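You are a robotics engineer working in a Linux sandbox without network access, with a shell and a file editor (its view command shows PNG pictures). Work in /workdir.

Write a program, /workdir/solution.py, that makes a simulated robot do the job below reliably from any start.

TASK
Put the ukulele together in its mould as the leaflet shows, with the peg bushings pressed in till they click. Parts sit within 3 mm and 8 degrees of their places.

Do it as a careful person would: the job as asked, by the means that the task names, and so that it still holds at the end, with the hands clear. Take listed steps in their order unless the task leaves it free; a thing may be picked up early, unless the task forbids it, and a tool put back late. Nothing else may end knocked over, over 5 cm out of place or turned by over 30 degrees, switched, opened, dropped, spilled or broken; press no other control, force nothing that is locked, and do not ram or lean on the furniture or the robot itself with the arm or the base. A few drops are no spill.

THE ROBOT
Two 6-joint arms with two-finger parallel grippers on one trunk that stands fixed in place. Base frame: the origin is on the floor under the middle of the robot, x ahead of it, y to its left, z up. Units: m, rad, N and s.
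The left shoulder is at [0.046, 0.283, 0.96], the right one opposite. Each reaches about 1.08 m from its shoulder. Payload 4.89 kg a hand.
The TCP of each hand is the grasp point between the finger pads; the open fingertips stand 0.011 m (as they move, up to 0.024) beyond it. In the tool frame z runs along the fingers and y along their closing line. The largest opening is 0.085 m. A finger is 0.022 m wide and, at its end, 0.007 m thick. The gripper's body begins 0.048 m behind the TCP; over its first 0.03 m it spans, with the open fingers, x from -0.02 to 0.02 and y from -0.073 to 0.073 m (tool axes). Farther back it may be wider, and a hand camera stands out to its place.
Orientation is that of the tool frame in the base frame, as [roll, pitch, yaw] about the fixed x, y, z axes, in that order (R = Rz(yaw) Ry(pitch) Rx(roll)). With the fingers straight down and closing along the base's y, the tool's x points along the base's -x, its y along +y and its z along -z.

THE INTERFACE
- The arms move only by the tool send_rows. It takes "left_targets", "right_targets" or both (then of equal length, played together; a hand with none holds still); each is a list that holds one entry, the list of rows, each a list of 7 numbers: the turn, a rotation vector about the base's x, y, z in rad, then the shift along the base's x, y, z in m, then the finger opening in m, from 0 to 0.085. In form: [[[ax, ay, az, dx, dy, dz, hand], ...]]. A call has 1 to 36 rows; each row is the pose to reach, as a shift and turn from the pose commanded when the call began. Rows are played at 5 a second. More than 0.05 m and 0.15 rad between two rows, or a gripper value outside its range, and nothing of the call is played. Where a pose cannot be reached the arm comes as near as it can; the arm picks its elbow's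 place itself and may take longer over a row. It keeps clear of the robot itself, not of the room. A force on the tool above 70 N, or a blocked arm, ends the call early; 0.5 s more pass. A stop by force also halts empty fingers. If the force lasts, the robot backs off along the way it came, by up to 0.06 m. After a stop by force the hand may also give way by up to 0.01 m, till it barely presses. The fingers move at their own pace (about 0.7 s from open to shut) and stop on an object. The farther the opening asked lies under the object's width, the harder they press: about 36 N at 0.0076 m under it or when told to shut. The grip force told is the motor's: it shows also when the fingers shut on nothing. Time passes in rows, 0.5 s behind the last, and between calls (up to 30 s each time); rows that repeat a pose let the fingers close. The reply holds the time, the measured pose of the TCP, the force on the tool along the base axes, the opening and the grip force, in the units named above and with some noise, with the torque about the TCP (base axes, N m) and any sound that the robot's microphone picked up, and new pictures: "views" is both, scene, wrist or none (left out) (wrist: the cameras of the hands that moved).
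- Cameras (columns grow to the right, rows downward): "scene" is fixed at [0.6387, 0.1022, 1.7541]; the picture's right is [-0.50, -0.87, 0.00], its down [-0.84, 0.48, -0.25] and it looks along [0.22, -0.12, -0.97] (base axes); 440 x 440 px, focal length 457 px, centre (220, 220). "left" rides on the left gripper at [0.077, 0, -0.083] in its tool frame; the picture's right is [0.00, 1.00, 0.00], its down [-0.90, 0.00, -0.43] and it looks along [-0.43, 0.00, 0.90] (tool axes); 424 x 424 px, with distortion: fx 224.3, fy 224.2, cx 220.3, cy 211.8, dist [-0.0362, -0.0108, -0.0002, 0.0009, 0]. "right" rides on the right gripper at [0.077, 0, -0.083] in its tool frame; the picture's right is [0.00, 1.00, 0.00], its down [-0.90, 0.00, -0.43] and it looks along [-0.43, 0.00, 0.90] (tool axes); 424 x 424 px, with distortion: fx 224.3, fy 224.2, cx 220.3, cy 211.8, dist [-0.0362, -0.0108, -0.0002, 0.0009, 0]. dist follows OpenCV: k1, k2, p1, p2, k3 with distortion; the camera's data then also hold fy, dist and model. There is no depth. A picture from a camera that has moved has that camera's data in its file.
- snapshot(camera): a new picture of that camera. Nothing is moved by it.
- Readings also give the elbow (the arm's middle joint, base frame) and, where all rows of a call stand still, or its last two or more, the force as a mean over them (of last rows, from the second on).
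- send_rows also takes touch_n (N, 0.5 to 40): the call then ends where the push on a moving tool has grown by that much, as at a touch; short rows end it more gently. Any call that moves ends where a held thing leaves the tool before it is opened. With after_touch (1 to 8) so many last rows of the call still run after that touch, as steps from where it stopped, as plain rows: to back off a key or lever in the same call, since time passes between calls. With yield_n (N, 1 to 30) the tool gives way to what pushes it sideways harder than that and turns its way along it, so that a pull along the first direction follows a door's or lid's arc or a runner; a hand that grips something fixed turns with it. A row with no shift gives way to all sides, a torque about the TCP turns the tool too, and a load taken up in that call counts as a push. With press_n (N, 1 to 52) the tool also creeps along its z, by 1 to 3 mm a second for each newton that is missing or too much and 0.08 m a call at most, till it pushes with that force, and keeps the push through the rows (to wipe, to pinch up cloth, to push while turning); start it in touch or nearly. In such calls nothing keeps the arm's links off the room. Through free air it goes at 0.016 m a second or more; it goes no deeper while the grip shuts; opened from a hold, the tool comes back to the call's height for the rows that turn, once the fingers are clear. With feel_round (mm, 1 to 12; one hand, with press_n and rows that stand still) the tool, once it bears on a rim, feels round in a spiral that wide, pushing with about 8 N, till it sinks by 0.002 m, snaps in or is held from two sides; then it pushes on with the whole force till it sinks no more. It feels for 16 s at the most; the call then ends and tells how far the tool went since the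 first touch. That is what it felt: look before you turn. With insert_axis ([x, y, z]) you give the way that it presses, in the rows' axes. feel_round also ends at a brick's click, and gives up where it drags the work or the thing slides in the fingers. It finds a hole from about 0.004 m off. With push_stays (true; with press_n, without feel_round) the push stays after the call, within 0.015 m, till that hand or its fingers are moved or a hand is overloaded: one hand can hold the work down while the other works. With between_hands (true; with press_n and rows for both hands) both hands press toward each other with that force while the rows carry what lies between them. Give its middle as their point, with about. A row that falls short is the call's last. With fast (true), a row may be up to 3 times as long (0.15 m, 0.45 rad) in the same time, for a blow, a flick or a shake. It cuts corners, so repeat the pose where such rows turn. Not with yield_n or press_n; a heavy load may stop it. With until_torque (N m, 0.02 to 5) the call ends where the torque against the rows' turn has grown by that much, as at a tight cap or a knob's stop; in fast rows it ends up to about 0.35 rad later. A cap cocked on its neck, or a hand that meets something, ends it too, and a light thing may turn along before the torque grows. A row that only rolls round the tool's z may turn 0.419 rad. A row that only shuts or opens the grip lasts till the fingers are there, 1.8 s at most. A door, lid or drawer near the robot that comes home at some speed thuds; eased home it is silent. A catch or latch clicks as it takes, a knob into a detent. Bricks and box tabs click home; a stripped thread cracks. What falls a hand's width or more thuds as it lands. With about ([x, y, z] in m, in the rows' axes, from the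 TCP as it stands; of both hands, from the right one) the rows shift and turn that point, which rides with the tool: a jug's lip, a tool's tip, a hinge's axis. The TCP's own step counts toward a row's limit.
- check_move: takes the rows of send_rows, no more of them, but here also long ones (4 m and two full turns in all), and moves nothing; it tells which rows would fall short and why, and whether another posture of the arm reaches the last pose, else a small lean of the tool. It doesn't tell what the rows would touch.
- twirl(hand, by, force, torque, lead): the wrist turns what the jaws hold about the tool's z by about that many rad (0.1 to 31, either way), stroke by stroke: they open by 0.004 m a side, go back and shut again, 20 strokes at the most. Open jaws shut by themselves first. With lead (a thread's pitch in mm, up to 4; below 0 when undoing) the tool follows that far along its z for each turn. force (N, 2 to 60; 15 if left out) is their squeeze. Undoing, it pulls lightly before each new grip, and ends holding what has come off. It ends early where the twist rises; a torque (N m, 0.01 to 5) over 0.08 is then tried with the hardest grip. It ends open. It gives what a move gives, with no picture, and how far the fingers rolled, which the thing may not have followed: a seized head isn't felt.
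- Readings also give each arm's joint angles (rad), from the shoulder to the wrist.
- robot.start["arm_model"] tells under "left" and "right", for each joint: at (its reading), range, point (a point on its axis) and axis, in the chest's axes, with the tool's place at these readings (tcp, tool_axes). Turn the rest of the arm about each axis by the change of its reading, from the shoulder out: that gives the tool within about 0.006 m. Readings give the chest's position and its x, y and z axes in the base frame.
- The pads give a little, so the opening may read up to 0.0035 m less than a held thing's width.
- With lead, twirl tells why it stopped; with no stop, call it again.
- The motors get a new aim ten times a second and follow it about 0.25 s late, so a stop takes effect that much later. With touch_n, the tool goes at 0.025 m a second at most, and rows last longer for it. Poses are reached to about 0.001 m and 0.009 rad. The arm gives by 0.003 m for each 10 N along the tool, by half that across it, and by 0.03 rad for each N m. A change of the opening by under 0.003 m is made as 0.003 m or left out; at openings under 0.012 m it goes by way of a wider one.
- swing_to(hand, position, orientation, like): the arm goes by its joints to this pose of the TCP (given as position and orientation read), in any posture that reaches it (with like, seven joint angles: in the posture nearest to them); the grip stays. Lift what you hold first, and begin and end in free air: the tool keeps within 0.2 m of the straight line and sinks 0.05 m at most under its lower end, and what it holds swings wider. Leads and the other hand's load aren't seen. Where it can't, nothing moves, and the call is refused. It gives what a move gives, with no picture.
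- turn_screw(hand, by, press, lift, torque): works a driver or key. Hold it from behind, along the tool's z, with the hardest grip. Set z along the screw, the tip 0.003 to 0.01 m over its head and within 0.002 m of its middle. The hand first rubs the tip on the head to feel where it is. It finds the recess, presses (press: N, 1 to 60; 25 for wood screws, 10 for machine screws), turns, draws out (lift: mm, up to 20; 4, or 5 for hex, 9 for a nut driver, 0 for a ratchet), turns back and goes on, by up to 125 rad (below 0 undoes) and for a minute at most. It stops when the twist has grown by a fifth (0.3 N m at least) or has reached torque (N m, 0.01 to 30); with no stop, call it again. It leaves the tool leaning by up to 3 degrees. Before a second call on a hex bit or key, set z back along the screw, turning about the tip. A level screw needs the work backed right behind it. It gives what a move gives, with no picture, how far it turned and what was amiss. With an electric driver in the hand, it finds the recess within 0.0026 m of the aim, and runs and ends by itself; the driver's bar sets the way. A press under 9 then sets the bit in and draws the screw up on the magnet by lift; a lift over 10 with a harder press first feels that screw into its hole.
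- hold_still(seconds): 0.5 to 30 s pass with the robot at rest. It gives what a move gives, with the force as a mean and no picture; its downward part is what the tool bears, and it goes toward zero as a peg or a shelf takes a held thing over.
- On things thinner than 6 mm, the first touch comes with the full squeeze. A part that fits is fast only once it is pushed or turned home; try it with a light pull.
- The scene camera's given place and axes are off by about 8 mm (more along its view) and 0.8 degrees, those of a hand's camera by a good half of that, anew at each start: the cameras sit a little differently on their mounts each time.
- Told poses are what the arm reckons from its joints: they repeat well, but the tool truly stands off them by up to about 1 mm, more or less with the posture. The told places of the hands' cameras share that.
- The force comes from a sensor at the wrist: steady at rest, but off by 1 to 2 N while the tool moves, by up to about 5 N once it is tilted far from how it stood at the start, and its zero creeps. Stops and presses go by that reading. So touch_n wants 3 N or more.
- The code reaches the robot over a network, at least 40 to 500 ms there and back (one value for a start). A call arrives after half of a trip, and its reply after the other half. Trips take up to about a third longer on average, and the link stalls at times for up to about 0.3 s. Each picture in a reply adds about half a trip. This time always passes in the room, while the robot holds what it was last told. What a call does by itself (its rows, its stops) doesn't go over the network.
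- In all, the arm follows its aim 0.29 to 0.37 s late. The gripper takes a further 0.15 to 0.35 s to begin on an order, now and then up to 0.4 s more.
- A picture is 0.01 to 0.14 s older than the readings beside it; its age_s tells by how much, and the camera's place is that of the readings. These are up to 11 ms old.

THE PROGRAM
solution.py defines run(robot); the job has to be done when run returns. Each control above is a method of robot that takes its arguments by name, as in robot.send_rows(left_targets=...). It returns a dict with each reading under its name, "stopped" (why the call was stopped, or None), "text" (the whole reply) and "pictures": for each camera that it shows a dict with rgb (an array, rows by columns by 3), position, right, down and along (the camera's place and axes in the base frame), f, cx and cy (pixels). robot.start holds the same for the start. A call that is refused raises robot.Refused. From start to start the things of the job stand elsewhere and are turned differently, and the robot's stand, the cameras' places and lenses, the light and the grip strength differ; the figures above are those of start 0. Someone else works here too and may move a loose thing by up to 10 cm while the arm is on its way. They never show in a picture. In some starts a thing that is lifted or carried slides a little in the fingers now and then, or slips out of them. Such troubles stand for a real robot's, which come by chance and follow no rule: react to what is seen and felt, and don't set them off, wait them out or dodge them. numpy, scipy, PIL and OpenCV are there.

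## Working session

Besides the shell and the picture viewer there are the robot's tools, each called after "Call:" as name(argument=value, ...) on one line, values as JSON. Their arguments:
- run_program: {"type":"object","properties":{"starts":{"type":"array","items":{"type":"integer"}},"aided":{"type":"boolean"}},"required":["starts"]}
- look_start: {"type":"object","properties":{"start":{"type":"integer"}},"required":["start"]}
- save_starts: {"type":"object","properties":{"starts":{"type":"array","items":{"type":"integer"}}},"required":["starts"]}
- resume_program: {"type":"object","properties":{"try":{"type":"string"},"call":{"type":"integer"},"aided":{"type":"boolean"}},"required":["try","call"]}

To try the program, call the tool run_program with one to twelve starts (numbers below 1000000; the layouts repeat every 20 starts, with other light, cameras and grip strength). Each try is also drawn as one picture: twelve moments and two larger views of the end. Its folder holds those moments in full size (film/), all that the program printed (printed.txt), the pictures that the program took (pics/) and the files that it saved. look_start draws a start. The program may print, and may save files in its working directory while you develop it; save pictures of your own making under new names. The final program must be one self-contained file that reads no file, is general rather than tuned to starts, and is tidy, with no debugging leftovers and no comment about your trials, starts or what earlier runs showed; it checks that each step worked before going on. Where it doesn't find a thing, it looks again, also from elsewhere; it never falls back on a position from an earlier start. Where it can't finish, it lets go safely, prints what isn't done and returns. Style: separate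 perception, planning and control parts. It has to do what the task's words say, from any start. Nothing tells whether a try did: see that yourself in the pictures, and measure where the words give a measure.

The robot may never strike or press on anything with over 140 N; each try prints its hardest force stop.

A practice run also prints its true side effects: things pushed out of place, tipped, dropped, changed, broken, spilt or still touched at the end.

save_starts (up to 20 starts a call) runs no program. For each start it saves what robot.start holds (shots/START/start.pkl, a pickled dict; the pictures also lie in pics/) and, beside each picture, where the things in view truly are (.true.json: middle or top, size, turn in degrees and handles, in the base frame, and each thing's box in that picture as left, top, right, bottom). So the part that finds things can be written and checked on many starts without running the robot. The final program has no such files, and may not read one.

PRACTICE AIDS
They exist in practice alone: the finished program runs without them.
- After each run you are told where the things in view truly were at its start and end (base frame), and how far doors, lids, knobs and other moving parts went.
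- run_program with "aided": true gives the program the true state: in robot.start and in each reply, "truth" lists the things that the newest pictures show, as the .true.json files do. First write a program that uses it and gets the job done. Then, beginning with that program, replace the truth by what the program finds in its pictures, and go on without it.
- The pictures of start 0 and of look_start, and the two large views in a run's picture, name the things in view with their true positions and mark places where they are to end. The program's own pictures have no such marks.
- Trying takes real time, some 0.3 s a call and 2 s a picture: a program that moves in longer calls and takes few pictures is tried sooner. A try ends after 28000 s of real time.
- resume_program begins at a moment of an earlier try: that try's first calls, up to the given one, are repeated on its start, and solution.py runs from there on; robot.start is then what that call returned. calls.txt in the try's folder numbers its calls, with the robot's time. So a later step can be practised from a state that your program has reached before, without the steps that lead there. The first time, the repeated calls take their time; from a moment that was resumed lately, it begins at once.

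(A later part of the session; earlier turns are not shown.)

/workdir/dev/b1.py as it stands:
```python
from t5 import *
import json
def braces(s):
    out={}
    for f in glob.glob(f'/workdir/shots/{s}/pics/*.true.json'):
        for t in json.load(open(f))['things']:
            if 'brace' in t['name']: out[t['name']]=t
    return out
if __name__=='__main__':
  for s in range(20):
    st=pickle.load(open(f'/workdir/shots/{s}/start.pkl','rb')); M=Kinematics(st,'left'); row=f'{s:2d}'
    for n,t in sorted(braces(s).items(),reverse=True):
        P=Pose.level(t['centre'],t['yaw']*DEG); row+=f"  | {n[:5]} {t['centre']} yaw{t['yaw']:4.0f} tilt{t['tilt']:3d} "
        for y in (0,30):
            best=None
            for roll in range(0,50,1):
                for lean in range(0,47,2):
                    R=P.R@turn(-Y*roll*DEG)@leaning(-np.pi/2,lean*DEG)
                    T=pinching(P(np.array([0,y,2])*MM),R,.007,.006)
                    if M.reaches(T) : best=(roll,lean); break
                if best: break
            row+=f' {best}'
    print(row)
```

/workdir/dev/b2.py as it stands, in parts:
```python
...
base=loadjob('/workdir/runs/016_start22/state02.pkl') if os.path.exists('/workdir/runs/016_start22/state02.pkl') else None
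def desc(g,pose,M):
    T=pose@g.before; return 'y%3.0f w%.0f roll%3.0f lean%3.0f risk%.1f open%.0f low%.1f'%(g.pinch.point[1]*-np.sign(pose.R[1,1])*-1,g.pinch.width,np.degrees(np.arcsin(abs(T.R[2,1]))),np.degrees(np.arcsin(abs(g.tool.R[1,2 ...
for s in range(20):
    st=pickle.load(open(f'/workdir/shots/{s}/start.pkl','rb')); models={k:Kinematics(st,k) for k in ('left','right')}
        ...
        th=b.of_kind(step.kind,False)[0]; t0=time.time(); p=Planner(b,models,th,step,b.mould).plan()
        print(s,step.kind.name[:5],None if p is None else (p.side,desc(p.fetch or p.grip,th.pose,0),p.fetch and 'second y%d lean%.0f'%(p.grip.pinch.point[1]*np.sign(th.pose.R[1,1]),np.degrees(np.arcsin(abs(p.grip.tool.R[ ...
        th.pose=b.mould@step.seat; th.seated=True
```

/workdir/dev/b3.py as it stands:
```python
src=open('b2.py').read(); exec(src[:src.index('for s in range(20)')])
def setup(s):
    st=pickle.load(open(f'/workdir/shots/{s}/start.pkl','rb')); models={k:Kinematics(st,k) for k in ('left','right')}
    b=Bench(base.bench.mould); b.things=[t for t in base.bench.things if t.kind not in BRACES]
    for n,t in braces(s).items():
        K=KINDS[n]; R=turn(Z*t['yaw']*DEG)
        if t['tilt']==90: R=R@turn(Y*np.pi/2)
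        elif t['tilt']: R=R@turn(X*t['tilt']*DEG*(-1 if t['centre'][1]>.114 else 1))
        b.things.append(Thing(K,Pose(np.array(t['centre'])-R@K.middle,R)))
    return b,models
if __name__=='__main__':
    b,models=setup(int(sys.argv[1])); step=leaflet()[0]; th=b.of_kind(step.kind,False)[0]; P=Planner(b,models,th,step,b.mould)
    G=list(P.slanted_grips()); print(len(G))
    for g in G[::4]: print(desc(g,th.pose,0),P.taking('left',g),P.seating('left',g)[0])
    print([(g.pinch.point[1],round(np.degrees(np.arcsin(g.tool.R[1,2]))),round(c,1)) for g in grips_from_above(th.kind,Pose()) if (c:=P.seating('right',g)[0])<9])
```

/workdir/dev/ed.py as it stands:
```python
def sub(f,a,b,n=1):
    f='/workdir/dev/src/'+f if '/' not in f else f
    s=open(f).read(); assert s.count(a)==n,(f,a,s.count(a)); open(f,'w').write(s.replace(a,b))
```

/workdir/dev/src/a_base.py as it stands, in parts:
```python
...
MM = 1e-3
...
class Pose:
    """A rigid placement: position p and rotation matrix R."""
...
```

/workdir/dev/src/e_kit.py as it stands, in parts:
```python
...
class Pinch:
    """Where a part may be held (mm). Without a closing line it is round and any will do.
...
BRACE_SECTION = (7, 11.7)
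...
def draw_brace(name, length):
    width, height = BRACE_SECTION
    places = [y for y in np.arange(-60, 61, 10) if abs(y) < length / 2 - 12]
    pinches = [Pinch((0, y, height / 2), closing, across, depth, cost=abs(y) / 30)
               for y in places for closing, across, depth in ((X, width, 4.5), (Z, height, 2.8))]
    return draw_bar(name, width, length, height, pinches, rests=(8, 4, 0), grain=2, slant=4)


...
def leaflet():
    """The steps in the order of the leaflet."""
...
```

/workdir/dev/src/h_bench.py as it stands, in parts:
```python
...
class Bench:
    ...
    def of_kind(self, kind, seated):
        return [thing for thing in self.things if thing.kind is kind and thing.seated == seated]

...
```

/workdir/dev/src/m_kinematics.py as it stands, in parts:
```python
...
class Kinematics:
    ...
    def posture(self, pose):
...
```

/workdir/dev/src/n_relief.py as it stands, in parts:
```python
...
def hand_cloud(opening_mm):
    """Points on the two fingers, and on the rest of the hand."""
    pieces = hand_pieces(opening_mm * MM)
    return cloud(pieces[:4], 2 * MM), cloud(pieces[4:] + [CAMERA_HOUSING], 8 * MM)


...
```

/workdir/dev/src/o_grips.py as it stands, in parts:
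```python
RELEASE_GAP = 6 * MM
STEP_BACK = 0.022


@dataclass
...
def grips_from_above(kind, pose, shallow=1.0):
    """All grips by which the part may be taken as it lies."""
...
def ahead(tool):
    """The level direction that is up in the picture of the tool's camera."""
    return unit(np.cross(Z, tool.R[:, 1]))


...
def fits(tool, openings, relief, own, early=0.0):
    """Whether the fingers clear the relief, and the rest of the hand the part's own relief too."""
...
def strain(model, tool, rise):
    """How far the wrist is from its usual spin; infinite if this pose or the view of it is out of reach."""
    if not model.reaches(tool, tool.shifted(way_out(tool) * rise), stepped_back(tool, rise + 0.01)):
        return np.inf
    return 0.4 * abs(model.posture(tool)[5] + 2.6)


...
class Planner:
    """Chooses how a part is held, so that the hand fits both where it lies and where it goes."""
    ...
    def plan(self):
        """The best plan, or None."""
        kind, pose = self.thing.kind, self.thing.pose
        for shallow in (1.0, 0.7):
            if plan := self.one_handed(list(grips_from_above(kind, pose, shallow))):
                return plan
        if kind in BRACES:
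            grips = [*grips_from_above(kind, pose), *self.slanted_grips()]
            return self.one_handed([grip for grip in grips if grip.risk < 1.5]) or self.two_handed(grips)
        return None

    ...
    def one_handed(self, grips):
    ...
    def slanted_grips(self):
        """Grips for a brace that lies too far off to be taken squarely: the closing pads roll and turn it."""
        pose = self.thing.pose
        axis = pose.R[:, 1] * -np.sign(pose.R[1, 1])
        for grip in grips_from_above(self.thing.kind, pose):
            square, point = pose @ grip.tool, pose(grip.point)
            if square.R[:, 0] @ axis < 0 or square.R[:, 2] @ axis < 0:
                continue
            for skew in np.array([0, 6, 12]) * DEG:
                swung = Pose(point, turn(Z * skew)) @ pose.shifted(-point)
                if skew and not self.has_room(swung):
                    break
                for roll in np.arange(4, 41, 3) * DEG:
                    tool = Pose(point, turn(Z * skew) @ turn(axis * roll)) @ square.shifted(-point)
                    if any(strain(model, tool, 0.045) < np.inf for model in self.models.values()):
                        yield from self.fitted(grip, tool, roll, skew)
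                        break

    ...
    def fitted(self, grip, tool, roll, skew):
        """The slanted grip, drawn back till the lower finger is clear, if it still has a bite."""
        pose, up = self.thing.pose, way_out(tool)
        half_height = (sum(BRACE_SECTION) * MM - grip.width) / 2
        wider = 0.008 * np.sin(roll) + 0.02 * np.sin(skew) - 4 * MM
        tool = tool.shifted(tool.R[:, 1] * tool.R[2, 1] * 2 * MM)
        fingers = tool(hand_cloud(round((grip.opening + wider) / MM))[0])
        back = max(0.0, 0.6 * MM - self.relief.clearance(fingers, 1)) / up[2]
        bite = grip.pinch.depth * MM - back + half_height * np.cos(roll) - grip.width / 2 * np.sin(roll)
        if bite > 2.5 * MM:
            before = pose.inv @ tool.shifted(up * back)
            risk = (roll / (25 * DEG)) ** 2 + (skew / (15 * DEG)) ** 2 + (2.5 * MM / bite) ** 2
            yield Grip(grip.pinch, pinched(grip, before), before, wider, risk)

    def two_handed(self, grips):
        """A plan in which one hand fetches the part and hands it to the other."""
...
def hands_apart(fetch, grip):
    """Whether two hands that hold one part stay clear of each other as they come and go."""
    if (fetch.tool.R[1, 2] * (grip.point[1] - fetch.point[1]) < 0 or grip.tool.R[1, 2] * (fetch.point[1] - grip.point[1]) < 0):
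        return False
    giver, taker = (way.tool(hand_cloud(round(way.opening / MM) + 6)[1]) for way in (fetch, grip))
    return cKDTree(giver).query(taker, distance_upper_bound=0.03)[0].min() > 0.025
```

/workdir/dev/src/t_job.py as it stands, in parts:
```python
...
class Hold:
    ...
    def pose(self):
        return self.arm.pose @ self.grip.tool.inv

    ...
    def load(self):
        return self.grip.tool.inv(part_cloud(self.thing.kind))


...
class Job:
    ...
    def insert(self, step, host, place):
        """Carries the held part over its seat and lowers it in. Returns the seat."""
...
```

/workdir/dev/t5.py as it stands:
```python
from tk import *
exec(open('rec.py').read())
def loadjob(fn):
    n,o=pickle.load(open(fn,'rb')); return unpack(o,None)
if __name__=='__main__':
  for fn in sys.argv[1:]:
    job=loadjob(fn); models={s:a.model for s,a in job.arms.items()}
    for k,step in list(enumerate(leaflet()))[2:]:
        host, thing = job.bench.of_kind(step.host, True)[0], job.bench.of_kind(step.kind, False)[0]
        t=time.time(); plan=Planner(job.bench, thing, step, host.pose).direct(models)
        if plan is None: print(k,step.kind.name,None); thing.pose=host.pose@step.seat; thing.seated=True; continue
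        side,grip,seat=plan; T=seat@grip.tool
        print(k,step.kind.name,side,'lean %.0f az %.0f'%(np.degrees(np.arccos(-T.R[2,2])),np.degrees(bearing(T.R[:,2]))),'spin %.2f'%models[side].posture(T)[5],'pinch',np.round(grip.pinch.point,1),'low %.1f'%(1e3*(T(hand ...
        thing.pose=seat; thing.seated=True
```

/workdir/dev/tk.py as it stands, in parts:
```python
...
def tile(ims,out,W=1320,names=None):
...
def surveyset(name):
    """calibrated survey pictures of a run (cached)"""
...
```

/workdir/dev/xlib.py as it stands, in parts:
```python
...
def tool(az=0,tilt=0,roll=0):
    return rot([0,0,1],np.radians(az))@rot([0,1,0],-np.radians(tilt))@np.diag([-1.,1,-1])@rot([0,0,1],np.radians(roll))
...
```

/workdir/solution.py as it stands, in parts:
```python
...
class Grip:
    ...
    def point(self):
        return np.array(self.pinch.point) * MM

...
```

```bash
cd /workdir/dev; cat > b4.py <<'E'
from b3 import *
b,models=setup(0)
for step in leaflet()[:2]:
  th=b.of_kind(step.kind,False)[0]; P=Planner(b,models,th,step,b.mould)
  for g in grips_from_above(th.kind,Pose()):
    if g.pinch.point[1] in (0,30) and g.tool.R[0,1]>0 and round(np.degrees(np.arcsin(g.tool.R[1,2])))%8==6:
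      for s in P.seats:
        T=s@g.tool
        if T.R[0,2]>0: print(g.pinch.point[1],round(np.degrees(np.arcsin(T.R[0,2]))),'cam',np.round(ahead(T)[0]),[(round(strain(M,T,.03),1),round(np.hypot(*M.posture(T)[1:3]),3),round(M.posture(T)[5],2)) for M in models.values()],fits(T,(.007,.013),P.relief,P.own_seated,0))
E
python b4.py | sed 's/np.float64//g'
```

```text
0 42 cam -1.0 [((0.9), (0.779), (-0.32)), ((1.1), (0.733), (0.23))] False
0 34 cam -1.0 [(inf, (0.796), (-0.34)), ((1.1), (0.752), (0.25))] False
0 26 cam -1.0 [(inf, (0.819), (-0.35)), ((1.1), (0.775), (0.26))] False
0 18 cam -1.0 [(inf, (0.846), (-0.36)), (inf, (0.803), (0.26))] False
0 10 cam -1.0 [(inf, (0.876), (-0.35)), (inf, (0.835), (0.26))] False
0 2 cam -1.0 [(inf, (0.908), (-0.35)), (inf, (0.868), (0.26))] False
0 6 cam 1.0 [(inf, (0.892), (2.79)), (inf, (0.851), (-2.88))] False
0 14 cam 1.0 [(inf, (0.86), (2.79)), (inf, (0.819), (-2.88))] False
0 22 cam 1.0 [(inf, (0.832), (2.79)), ((0.1), (0.789), (-2.88))] False
0 30 cam 1.0 [((2.2), (0.807), (2.8)), ((0.1), (0.763), (-2.89))] False
0 38 cam 1.0 [((2.2), (0.787), (2.81)), ((0.1), (0.742), (-2.9))] False
0 46 cam 1.0 [((2.2), (0.773), (2.84)), ((0.1), (0.727), (-2.92))] False
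30 42 cam -1.0 [((0.9), (0.753), (-0.33)), ((1.1), (0.706), (0.24))] False
30 34 cam -1.0 [((0.9), (0.77), (-0.35)), ((1.1), (0.724), (0.26))] False
30 26 cam -1.0 [(inf, (0.793), (-0.36)), ((1.1), (0.748), (0.27))] False
30 18 cam -1.0 [(inf, (0.82), (-0.37)), ((1.1), (0.776), (0.27))] False
30 10 cam -1.0 [(inf, (0.849), (-0.37)), (inf, (0.807), (0.27))] False
30 2 cam -1.0 [(inf, (0.882), (-0.36)), (inf, (0.841), (0.26))] False
30 6 cam 1.0 [(inf, (0.918), (2.8)), (inf, (0.879), (-2.89))] False
30 14 cam 1.0 [(inf, (0.887), (2.8)), (inf, (0.846), (-2.89))] False
30 22 cam 1.0 [(inf, (0.858), (2.8)), (inf, (0.816), (-2.89))] False
30 30 cam 1.0 [(inf, (0.833), (2.81)), ((0.1), (0.79), (-2.9))] False
30 38 cam 1.0 [(inf, (0.813), (2.83)), ((0.1), (0.769), (-2.91))] False
30 46 cam 1.0 [((2.2), (0.799), (2.85)), ((0.1), (0.754), (-2.93))] False
0 42 cam -1.0 [(inf, (0.858), (-0.43)), ((1.1), (0.682), (0.1))] True
0 34 cam -1.0 [(inf, (0.874), (-0.45)), ((1.1), (0.701), (0.11))] True
0 26 cam -1.0 [(inf, (0.895), (-0.47)), ((1.1), (0.726), (0.12))] True
0 18 cam -1.0 [(inf, (0.92), (-0.48)), ((1.1), (0.756), (0.12))] True
0 10 cam -1.0 [(inf, (0.948), (-0.48)), (inf, (0.789), (0.12))] True
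0 2 cam -1.0 [(inf, (0.978), (-0.47)), (inf, (0.825), (0.11))] True
0 6 cam 1.0 [(inf, (0.963), (2.67)), ((0.2), (0.807), (-3.03))] True
0 14 cam 1.0 [(inf, (0.933), (2.66)), ((0.2), (0.772), (-3.02))] True
0 22 cam 1.0 [(inf, (0.907), (2.67)), ((0.2), (0.741), (-3.02))] True
0 30 cam 1.0 [(inf, (0.884), (2.68)), ((0.2), (0.713), (-3.03))] True
0 38 cam 1.0 [(inf, (0.865), (2.7)), ((0.2), (0.691), (-3.03))] True
0 46 cam 1.0 [(inf, (0.852), (2.73)), (inf, (0.674), (-3.04))] True
30 42 cam -1.0 [(inf, (0.834), (-0.44)), ((1.1), (0.653), (0.11))] True
30 34 cam -1.0 [(inf, (0.85), (-0.47)), ((1.1), (0.672), (0.12))] True
30 26 cam -1.0 [(inf, (0.871), (-0.49)), ((1.1), (0.697), (0.12))] True
30 18 cam -1.0 [(inf, (0.895), (-0.49)), ((1.1), (0.727), (0.12))] True
30 10 cam -1.0 [(inf, (0.923), (-0.49)), ((1.1), (0.76), (0.12))] True
30 2 cam -1.0 [(inf, (0.953), (-0.48)), (inf, (0.796), (0.12))] True
30 6 cam 1.0 [(inf, (0.987), (2.68)), (inf, (0.836), (-3.03))] True
30 14 cam 1.0 [(inf, (0.958), (2.68)), ((0.2), (0.801), (-3.03))] True
30 22 cam 1.0 [(inf, (0.931), (2.68)), ((0.2), (0.77), (-3.03))] True
30 30 cam 1.0 [(inf, (0.908), (2.69)), ((0.2), (0.742), (-3.03))] True
30 38 cam 1.0 [(inf, (0.889), (2.71)), (inf, (0.72), (-3.04))] True
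30 46 cam 1.0 [(inf, (0.876), (2.75)), (inf, (0.703), (-3.05))] True
```

```bash
cd /workdir/dev; cat > /tmp/p.py <<'E'
import sys; sys.path.insert(0,'/workdir/dev')
from ed import sub
sub('e_kit.py','''    pinches = [Pinch((0, y, height / 2), closing, across, depth, cost=abs(y) / 30)
               for y in places for closing, across, depth in ((X, width, 4.5), (Z, height, 2.8))]''',
'''    pinches = [Pinch((0, y, z), closing, across, depth, cost=abs(y) / 30)
               for y in places for z, closing, across, depth in ((8, X, width, 4), (height / 2, Z, height, 2.8))]''')
sub('o_grips.py','''        half_height = (sum(BRACE_SECTION) * MM - grip.width) / 2
''','')
sub('o_grips.py','''grip.pinch.depth * MM - back + half_height * np.cos(roll)''','''(DEEPER * grip.pinch.depth + 3.5 * np.cos(roll)) * MM - back''')
sub('o_grips.py','''STEP_BACK = 0.022
''','''STEP_BACK = 0.022
DEEPER = 1.6
''')
sub('o_grips.py','''        for grip in grips_from_above(self.thing.kind, pose):
            square, point = pose @ grip.tool, pose(grip.point)
            if square.R[:, 0] @ axis < 0 or square.R[:, 2] @ axis < 0:
                continue
''','''        for grip in grips_from_above(self.thing.kind, pose, DEEPER):
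            square, point = pose @ grip.tool, pose(grip.point)
''')
sub('o_grips.py','''            grips = [*grips_from_above(kind, pose), *self.slanted_grips()]
            return self.one_handed([grip for grip in grips if grip.risk < 1.5]) or self.two_handed(grips)
''','''            return self.two_handed([*grips_from_above(kind, pose), *self.slanted_grips()])
''')
sub('o_grips.py','''    if (fetch.tool.R[1, 2] * (grip.point[1] - fetch.point[1]) < 0 or grip.tool.R[1, 2] * (fetch.point[1] - grip.point[1]) < 0):
        return False
''','')
sub('o_grips.py','> 0.04]','> 0.035]')
sub('o_grips.py','''    giver, taker = (way.tool(hand_cloud(round(way.opening / MM) + 6)[1]) for way in (fetch, grip))
    return cKDTree(giver).query(taker, distance_upper_bound=0.03)[0].min() > 0.025''','''    giver, taker = (np.concatenate(hand_cloud(round(way.opening / MM) + 6)) for way in (fetch, grip))
    tree, taker = cKDTree(fetch.tool(giver[::7])), grip.tool(taker)
    if tree.query(taker[::7], distance_upper_bound=0.02)[0].min() < 0.016:
        return False
    return cKDTree(fetch.tool(giver)).query(taker, distance_upper_bound=0.02)[0].min() > 0.016''')
E
python /tmp/p.py; sed -i "s/def desc(g,pose,M):/def desc(g,pose,M):\n    cam='A' if ahead(pose@g.before)[1]<0 else 'B'/; s/return 'y%3.0f/return cam+' y%3.0f/" b2.py; sed -i "s/p.fetch and 'second y%d lean%.0f'%(/p.fetch and 'second awk%.1f y%d lean%.0f'%(p.grip.awkwardness,/; s/for s in range(20):/for s in range(20)[::int(sys.argv[1])]:/" b2.py; sed -i "s/src.index('for s in range(20)')/src.index('for s in range(20)[')/" b3.py; timeout 560 python b2.py 3
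```

```text
0 short ('right', 'A y 40 w7 roll  4 lean 46 risk0.7 open17 low8.7', 'second awk2.3 y-20 lean38') 9.8s
0 long  ('right', 'A y 60 w7 roll 19 lean 44 risk1.3 open19 low5.0', 'second awk1.9 y-10 lean38') 13.2s
3 short None 4.7s
3 long  ('right', 'A y 60 w7 roll 13 lean 45 risk1.0 open18 low6.5', 'second awk1.7 y-10 lean34') 13.1s
6 short None 5.2s
6 long  ('right', 'A y 60 w7 roll 19 lean 44 risk1.3 open19 low5.0', 'second awk1.9 y-10 lean38') 15.6s
9 short ('right', 'A y 40 w7 roll  7 lean 45 risk0.8 open17 low8.2', 'second awk2.3 y-20 lean38') 9.5s
9 long  ('right', 'A y 60 w7 roll 28 lean 37 risk1.5 open18 low3.5', 'second awk2.3 y-20 lean38') 16.9s
12 short ('right', 'A y-40 w7 roll 28 lean 17 risk1.4 open16 low7.9', 'second awk1.9 y10 lean38') 5.7s
12 long  ('right', 'A y 50 w7 roll 10 lean 45 risk0.4 open15 low0.7', 'second awk1.9 y-10 lean38') 9.0s
15 short None 3.9s
15 long  ('right', 'A y 60 w7 roll 19 lean 44 risk1.5 open19 low8.6', 'second awk1.9 y-20 lean30') 13.0s
18 short ('right', 'A y 40 w7 roll 10 lean 37 risk0.9 open18 low7.9', 'second awk2.9 y-40 lean38') 12.1s
18 long  ('right', 'A y 60 w7 roll 22 lean 37 risk1.0 open17 low4.7', 'second awk2.3 y-20 lean38') 13.1s
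```

```bash
cd /workdir/dev
python - <<'E'
import json,glob,collections
D=collections.defaultdict(list)
for f in glob.glob('/workdir/shots/*/pics/*.true.json'):
    for t in json.load(open(f))['things']:
        if t.get('centre',[0,0])[1]>.26 or 'leaflet' in t['name']: D[t['name']].append((tuple(t['centre']),tuple(t.get('size',()))))
for k,v in D.items(): print(k,collections.Counter(v).most_common(3))
E
cat > z8.py <<'E'
from t5 import *
ims=[]
for run in ('011_start22','011_start34'):
    P,mould=surveyset(run); ims+=[Image.fromarray(P[k].rgb.astype(np.uint8)).resize((636,636),Image.BICUBIC) for k in (1,2)]
tile(ims,'a',1272)
E
python z8.py
```

```text
dome knob [(((0.697, 0.414, 0.749), (0.019, 0.019, 0.018)), 6), (((0.749, 0.414, 0.749), (0.019, 0.019, 0.018)), 6)]
```

View /workdir/v/a.png

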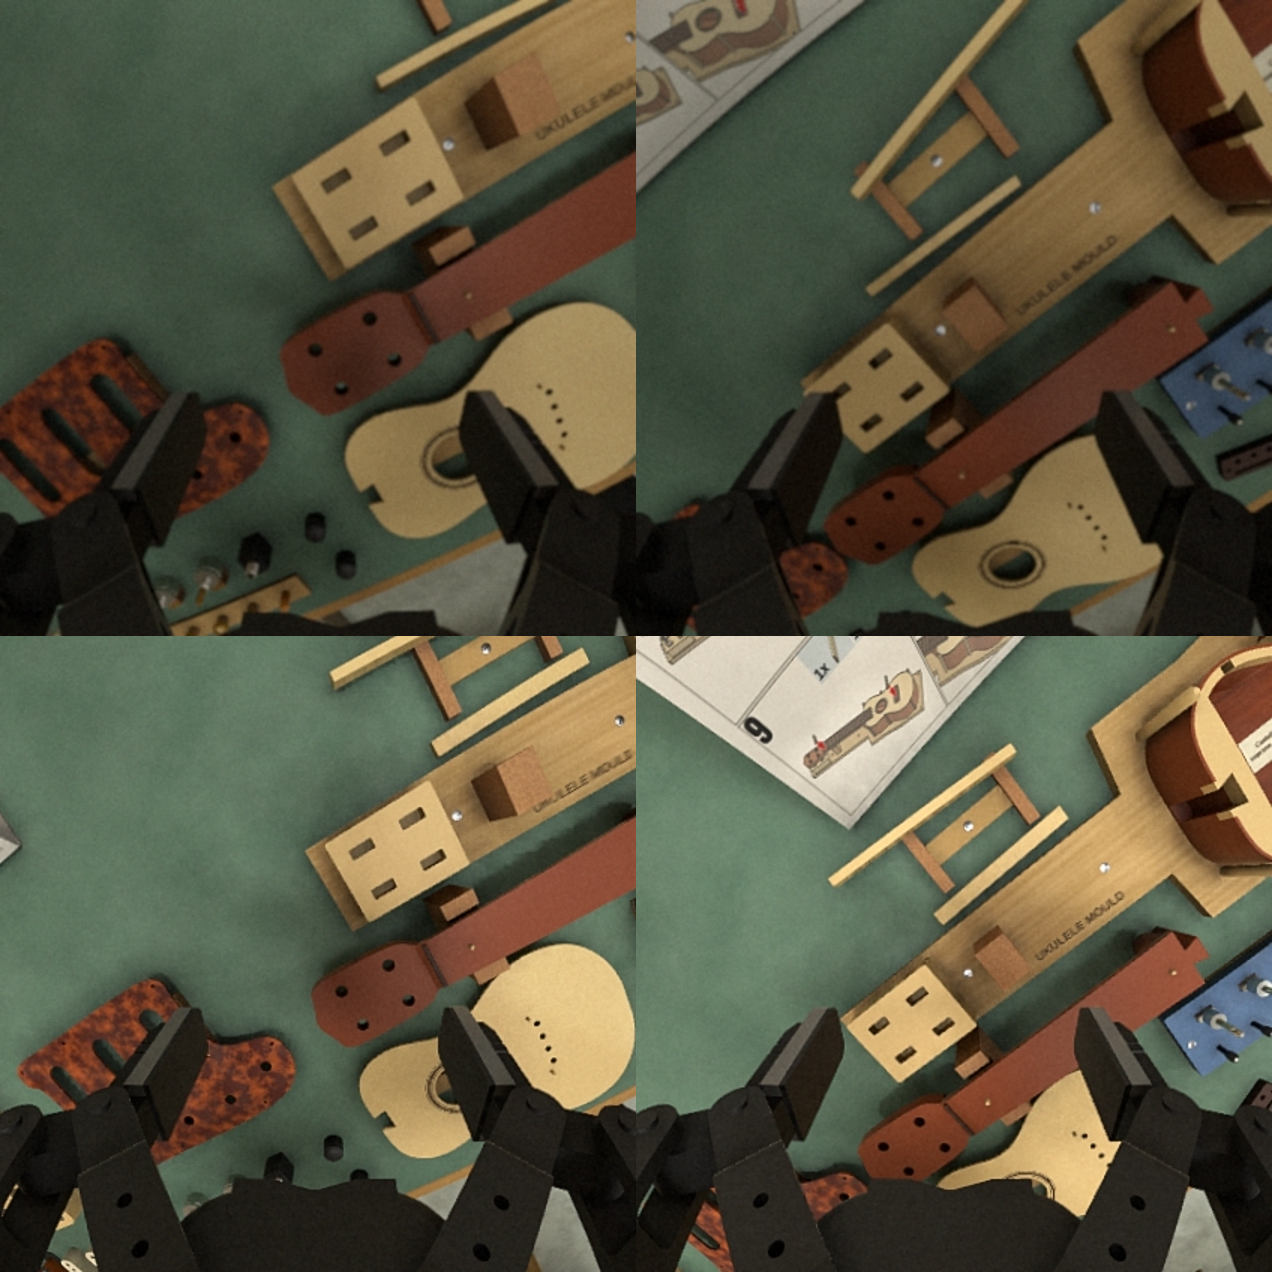

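```bash
cd /workdir; wc -l dev/src/*.py; ls dev
```

```text
  104 dev/src/a_base.py
  169 dev/src/c_edges.py
   46 dev/src/d_hand.py
  262 dev/src/e_kit.py
  158 dev/src/f_picture.py
  124 dev/src/g_search.py
  164 dev/src/h_bench.py
   98 dev/src/m_kinematics.py
   77 dev/src/n_relief.py
  232 dev/src/o_grips.py
  137 dev/src/s_arm.py
  245 dev/src/t_job.py
 1816 total
b1.py
b2.py
b3.py
b4.py
ba.py
build.sh
cal0.pkl
cal1.pkl
cal2.pkl
chain.txt
e1.py
e2.py
e3.py
e4.py
e5.py
ed.py
f1.py
f2.py
f3.py
g1.pkl
g1.py
g1b.py
g2.pkl
g2.py
kin.py
ov.py
pg.py
q1.py
q2.py
q3.py
rec.py
show.py
src
t1.py
t2.py
t3.py
t4.py
t5.py
tk.py
tr.py
x1.py
x2.py
x3.py
x4.py
xlib.py
z1.py
z2.py
z3.py
z4.py
z5.py
z6.py
z7.py
z8.py
```

```bash
cd /workdir/dev/src; cat a_base.py c_edges.py d_hand.py
```

```text
"""Assembles the soprano ukulele in its mould, in the order of the leaflet.

The file has five parts: geometry, the kit's drawings, perception, planning and control.
Lengths are in metres and angles in radians, except in the drawings, which are in millimetres.
"""
from copy import copy
from dataclasses import dataclass, field
from functools import lru_cache

import cv2
import numpy as np
from scipy.interpolate import CubicSpline
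from scipy.spatial import ConvexHull, cKDTree
from scipy.spatial.transform import Rotation

# ======================================================================================
# Geometry
# ======================================================================================

MM = 1e-3
DEG = np.pi / 180
X, Y, Z = np.eye(3)


def unit(v):
    v = np.asarray(v, float)
    return v / np.maximum(np.linalg.norm(v, axis=-1, keepdims=True), 1e-12)


def turn(vector):
    """The rotation matrix of a rotation vector."""
    return Rotation.from_rotvec(np.asarray(vector, float)).as_matrix()


def turn_vector(matrix):
    return Rotation.from_matrix(matrix).as_rotvec()


def turn_between(a, b):
    """The least rotation that takes one direction to another."""
    axis = np.cross(a, b)
    return turn(unit(axis) * np.arctan2(np.linalg.norm(axis), a @ b))


def wrap(angle, period=2 * np.pi):
    return (angle + period / 2) % period - period / 2


def heading(angle):
    return np.array([np.cos(angle), np.sin(angle), 0.0])


def bearing(vector):
    return float(np.arctan2(vector[1], vector[0]))


class Pose:
    """A rigid placement: position p and rotation matrix R."""

    def __init__(self, p=(0, 0, 0), R=None):
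        self.p = np.array(p, float)
        self.R = np.eye(3) if R is None else np.array(R, float)

    @staticmethod
    def level(p, yaw):
        return Pose(p, turn(Z * yaw))

    def __matmul__(self, other):
        return Pose(self.p + self.R @ other.p, self.R @ other.R)

    def __call__(self, points):
        return np.asarray(points) @ self.R.T + self.p

    @property
    def inv(self):
        return Pose(-self.p @ self.R, self.R.T)

    @property
    def yaw(self):
        return bearing(self.R[:, 0])

    @property
    def tilt(self):
        return float(np.arccos(np.clip(self.R[2, 2], -1, 1)))

    def shifted(self, step):
        return Pose(self.p + step, self.R)

    def at_height(self, z):
        return Pose(np.r_[self.p[:2], z], self.R)

    def toward(self, other, share):
        """The pose that lies this share of the way to the other."""
        return Pose(self.p + (other.p - self.p) * share, turn(turn_vector(other.R @ self.R.T) * share) @ self.R)

    def apart(self, other):
        """The distance and the angle to the other pose."""
        return np.linalg.norm(other.p - self.p), np.linalg.norm(turn_vector(other.R @ self.R.T))

    def nudged(self, twist):
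        """This pose shifted along and turned about its own axes."""
        return self @ Pose(twist[:3], turn(twist[3:]))




# ======================================================================================
# Drawings of the gripper and the kit
# ======================================================================================

@dataclass
class Edges:
    """Sample points on the outlines that a part shows, in the part's own frame."""
    point: np.ndarray
    tangent: np.ndarray
    outward: np.ndarray
    tint: np.ndarray

    @staticmethod
    def join(parts):
        return Edges(*(np.concatenate([getattr(e, name) for e in parts])
                       for name in ("point", "tangent", "outward", "tint")))

    def only(self, chosen):
        return Edges(self.point[chosen], self.tangent[chosen], self.outward[chosen],
                     self.tint[chosen])


# How the inside of an outline differs from its outside, as weights on log red, green, blue.
LIGHTER = np.array([0.35, 0.45, 0.2])
DARKER = -LIGHTER
REDDER = np.array([1.0, -1.0, 0.0])
WARMER = np.array([0.7, 0.0, -0.7])
PALER = 0.6 * (LIGHTER + WARMER)
EITHER = np.zeros(3)


class Outline:
    """A level line through corners (mm), with the inside on its left.

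    With a depth it is the top of a wall. Where that wall faces the camera, 'facing' says
    whether its "top" edge, its "foot" or "none" of them is to be matched.
    """

    def __init__(self, corners, z, tint, closed=True, depth=0.0, facing="top", pitch=2.0,
                 margin=0.8):
        corners = np.asarray(corners, float)
        ends = np.roll(corners, -1, 0)
        points, tangents = [], []
        for a, b in list(zip(corners, ends))[:None if closed else -1]:
            length = np.linalg.norm(b - a)
            count = max(1, round((length - 2 * margin) / pitch))
            at = margin + (np.arange(count) + 0.5) / count * (length - 2 * margin)
            points.append(a + np.outer(at / length, b - a))
            tangents.append(np.tile(unit(b - a), (count, 1)))
        points, tangents = np.concatenate(points), np.concatenate(tangents)
        tangents = np.c_[tangents, np.zeros(len(points))]
        self.edges = Edges(np.c_[points, np.full(len(points), z)] * MM, tangents,
                           np.cross(tangents, Z), np.tile(tint, (len(points), 1)))
        self.depth, self.facing = depth * MM, facing

    def __call__(self, eye):
        e = self.edges
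        if self.facing == "top":
            return e
        faces = np.sum((eye - e.point) * e.outward, 1) > 0
        if self.facing == "none":
            return e.only(~faces)
        return Edges(e.point - np.outer(faces, Z * self.depth), e.tangent, e.outward, e.tint)


def ring(x, y, diameter, z, tint, count=14, **wall):
    angles = np.arange(count) * 2 * np.pi / count
    radius = diameter / 2 / np.cos(np.pi / count)
    corners = np.c_[x + radius * np.cos(angles), y + radius * np.sin(angles)]
    return Outline(corners, z, tint, pitch=99, margin=0, **wall)


def box(x, y, length, width, z, tint, **wall):
    corners = np.array([(-1, -1), (1, -1), (1, 1), (-1, 1)]) * (length / 2, width / 2) + (x, y)
    return Outline(corners, z, tint, **wall)


def both_sides(corners, z, tint, **wall):
    """An open line on the side of negative y, and its mirror image."""
    corners = np.asarray(corners, float)
    return [Outline(c, z, tint, closed=False, **wall) for c in (corners, corners[::-1] * (1, -1))]


def curve(knots, inset=0.0, count=90):
    """A smooth line through the knots, moved to its left by inset."""
    knots = np.asarray(knots, float)
    marks = np.r_[0, np.cumsum(np.linalg.norm(np.diff(knots, axis=0), axis=1))]
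    spline, at = CubicSpline(marks, knots), np.linspace(0, marks[-1], count)
    return spline(at) + inset * unit(spline(at, 1))[:, ::-1] * (-1, 1)


class Shape:
    """The outlines by which a part is recognised."""

    def __init__(self, *outlines):
        self.outlines = outlines

    def __call__(self, eye):
        return Edges.join([outline(eye) for outline in self.outlines])

    def above(self, level):
        """What shows of a part that is sunk in up to this level (mm)."""
        return Shape(*[outline.above(level * MM) if isinstance(outline, Silhouette) else outline
                       for outline in self.outlines])

    def on_any_ground(self, eye):
        """The same edges, whichever side of them is the lighter."""
        edges = self(eye)
        return Edges(edges.point, edges.tangent, edges.outward, 0 * edges.tint)


def line(a, b, outward, tint, count=8):
    """A straight edge from a to b (mm) that is always in view."""
    points = np.linspace(a, b, count) * MM
    edges = Edges(points, *(np.tile(v, (count, 1)) for v in (unit(np.subtract(b, a)), outward, tint)))
    return lambda eye: edges


def prism(corners, low, high):
    """The corner points of an upright convex piece."""
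    return np.array([(x, y, z) for z in (low, high) for x, y in corners]) * MM


def block(x, y, length, width, low, high):
    return prism(np.array([(-1, -1), (1, -1), (1, 1), (-1, 1)]) * (length / 2, width / 2) + (x, y), low, high)


def turned(*profile, x=0.0, y=0.0):
    """The points of a convex piece with round sections, each given as (diameter, z)."""
    angles = np.arange(24) * np.pi / 12
    return np.array([(x + d / 2 * np.cos(a), y + d / 2 * np.sin(a), z) for d, z in profile for a in angles]) * MM


class Silhouette:
    """The outer outline of convex pieces, as seen from any side."""

    def __init__(self, pieces, tint, pitch=1.2):
        self.pieces, self.tint, self.pitch = pieces, tint, pitch * MM

    def above(self, level):
        pieces = [np.maximum(piece, (-1, -1, level)) for piece in self.pieces if piece[:, 2].max() > level]
        return Silhouette(pieces, self.tint, self.pitch / MM)

    def __call__(self, eye):
        ahead = unit(np.concatenate(self.pieces).mean(0) - eye)
        across = np.linalg.svd(ahead[None])[2][1:]
        across[1] = np.cross(ahead, across[0])

        def flat(points):
            return np.float32(1e3 * (points - eye) @ across.T / ((points - eye) @ ahead)[:, None])

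        rims = [piece[cv2.convexHull(flat(piece), returnPoints=False)[:, 0]] for piece in self.pieces]
        found = []
        for rim in rims:
            steps = np.roll(rim, -1, 0) - rim
            seen = np.linalg.norm(np.cross(steps, ahead), axis=1) + 1e-9
            marks = np.r_[0, np.cumsum(seen)]
            at = np.arange(self.pitch / 2, marks[-1], self.pitch)
            side = np.searchsorted(marks, at) - 1
            points = rim[side] + steps[side] * ((at - marks[side]) / seen[side])[:, None]
            edges = Edges(points, unit(steps[side]), unit(np.cross(steps[side], points - eye)),
                          np.tile(self.tint, (len(at), 1)))
            others = [flat(other) for other in rims if other is not rim]
            found.append(edges.only(np.array([
                all(cv2.pointPolygonTest(other, tuple(map(float, p)), True) < -4 for other in others)
                for p in flat(points)], bool)))
        return Edges.join(found)


# The gripper, in its tool frame.
CAMERA_MOUNT = Pose([0.0769, 0, -0.0834], [[0, -0.9026, -0.4305], [1, 0, 0], [0, -0.4305, 0.9026]])
WIDEST = 0.085
FINGER_WIDTH = 0.022


def fingertip(opening):
    """How far the fingertips stand beyond the TCP; they swing forward as they close."""
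    return np.sqrt(0.0575 ** 2 - (0.037 - (WIDEST - opening) / 2) ** 2) - 0.033


def hand_pieces(opening):
    """The gripper as convex pieces: fingers, their links, the body and the camera."""
    y, tip = opening / 2 / MM, fingertip(opening) / MM
    sections = [
        (11, [(y, tip), (y + 7, tip), (y + 7, tip - 38), (y, tip - 38)]),
        (8, [(y + 7, tip - 4), (y + 13, tip - 8), (y + 16, tip - 38), (y + 2, tip - 38)]),
        (14, [(y + 2, tip - 36), (y + 14, tip - 36), (y + 31, tip - 48), (y + 31, tip - 57), (y + 2, tip - 52)]),
        (20, [(y + 1, tip - 42), (y + 8, tip - 38), (y + 15, tip - 45), (21, -78), (6, -74)]),
        (14, [(y + 20, tip - 47), (y + 31, tip - 48), (58 + y / 4, -62 - y / 2), (58 + y / 4, -95), (28, -90)]),
    ]
    pieces = [np.array([(x, side * a, b) for x in (-half, half) for a, b in corners]) * MM
              for half, corners in sections for side in (-1, 1)]
    return pieces + [block(0, 0, 62, 32, -80, -58), turned((76, -63), (76, -190))]


CAMERA_HOUSING = block(70, 0, 64, 56, -135, -70)


def finger_edges(opening):
    """The edges of the fingers that show in the hand's own camera."""
    y, tip = opening / 2 / MM, fingertip(opening) / MM
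    lines = []
    for side in (-1, 1):
        for a, b, outward, tint, count in [
                ((-11, 0.08, -7), (-11, 0.08, -30), -X, DARKER, 8),
                ((-5, -0.12, -0.38), (4, -0.12, -0.38), Z, DARKER, 5),
                ((11, 1.43, -8), (11, 1.43, -33), -Y, LIGHTER, 8),
                ((11, 6.64, -18), (11, 6.64, -33), Y, LIGHTER, 8),
                ((11, 2.5, -37.5), (11, 5.8, -37.5), -Z, LIGHTER, 4)]:
            mirror = np.array([1, side, 1])
            lines.append(line(np.add(a, (0, y, tip)) * mirror, np.add(b, (0, y, tip)) * mirror,
                              outward * mirror, tint, count))
    return Shape(*lines)
```

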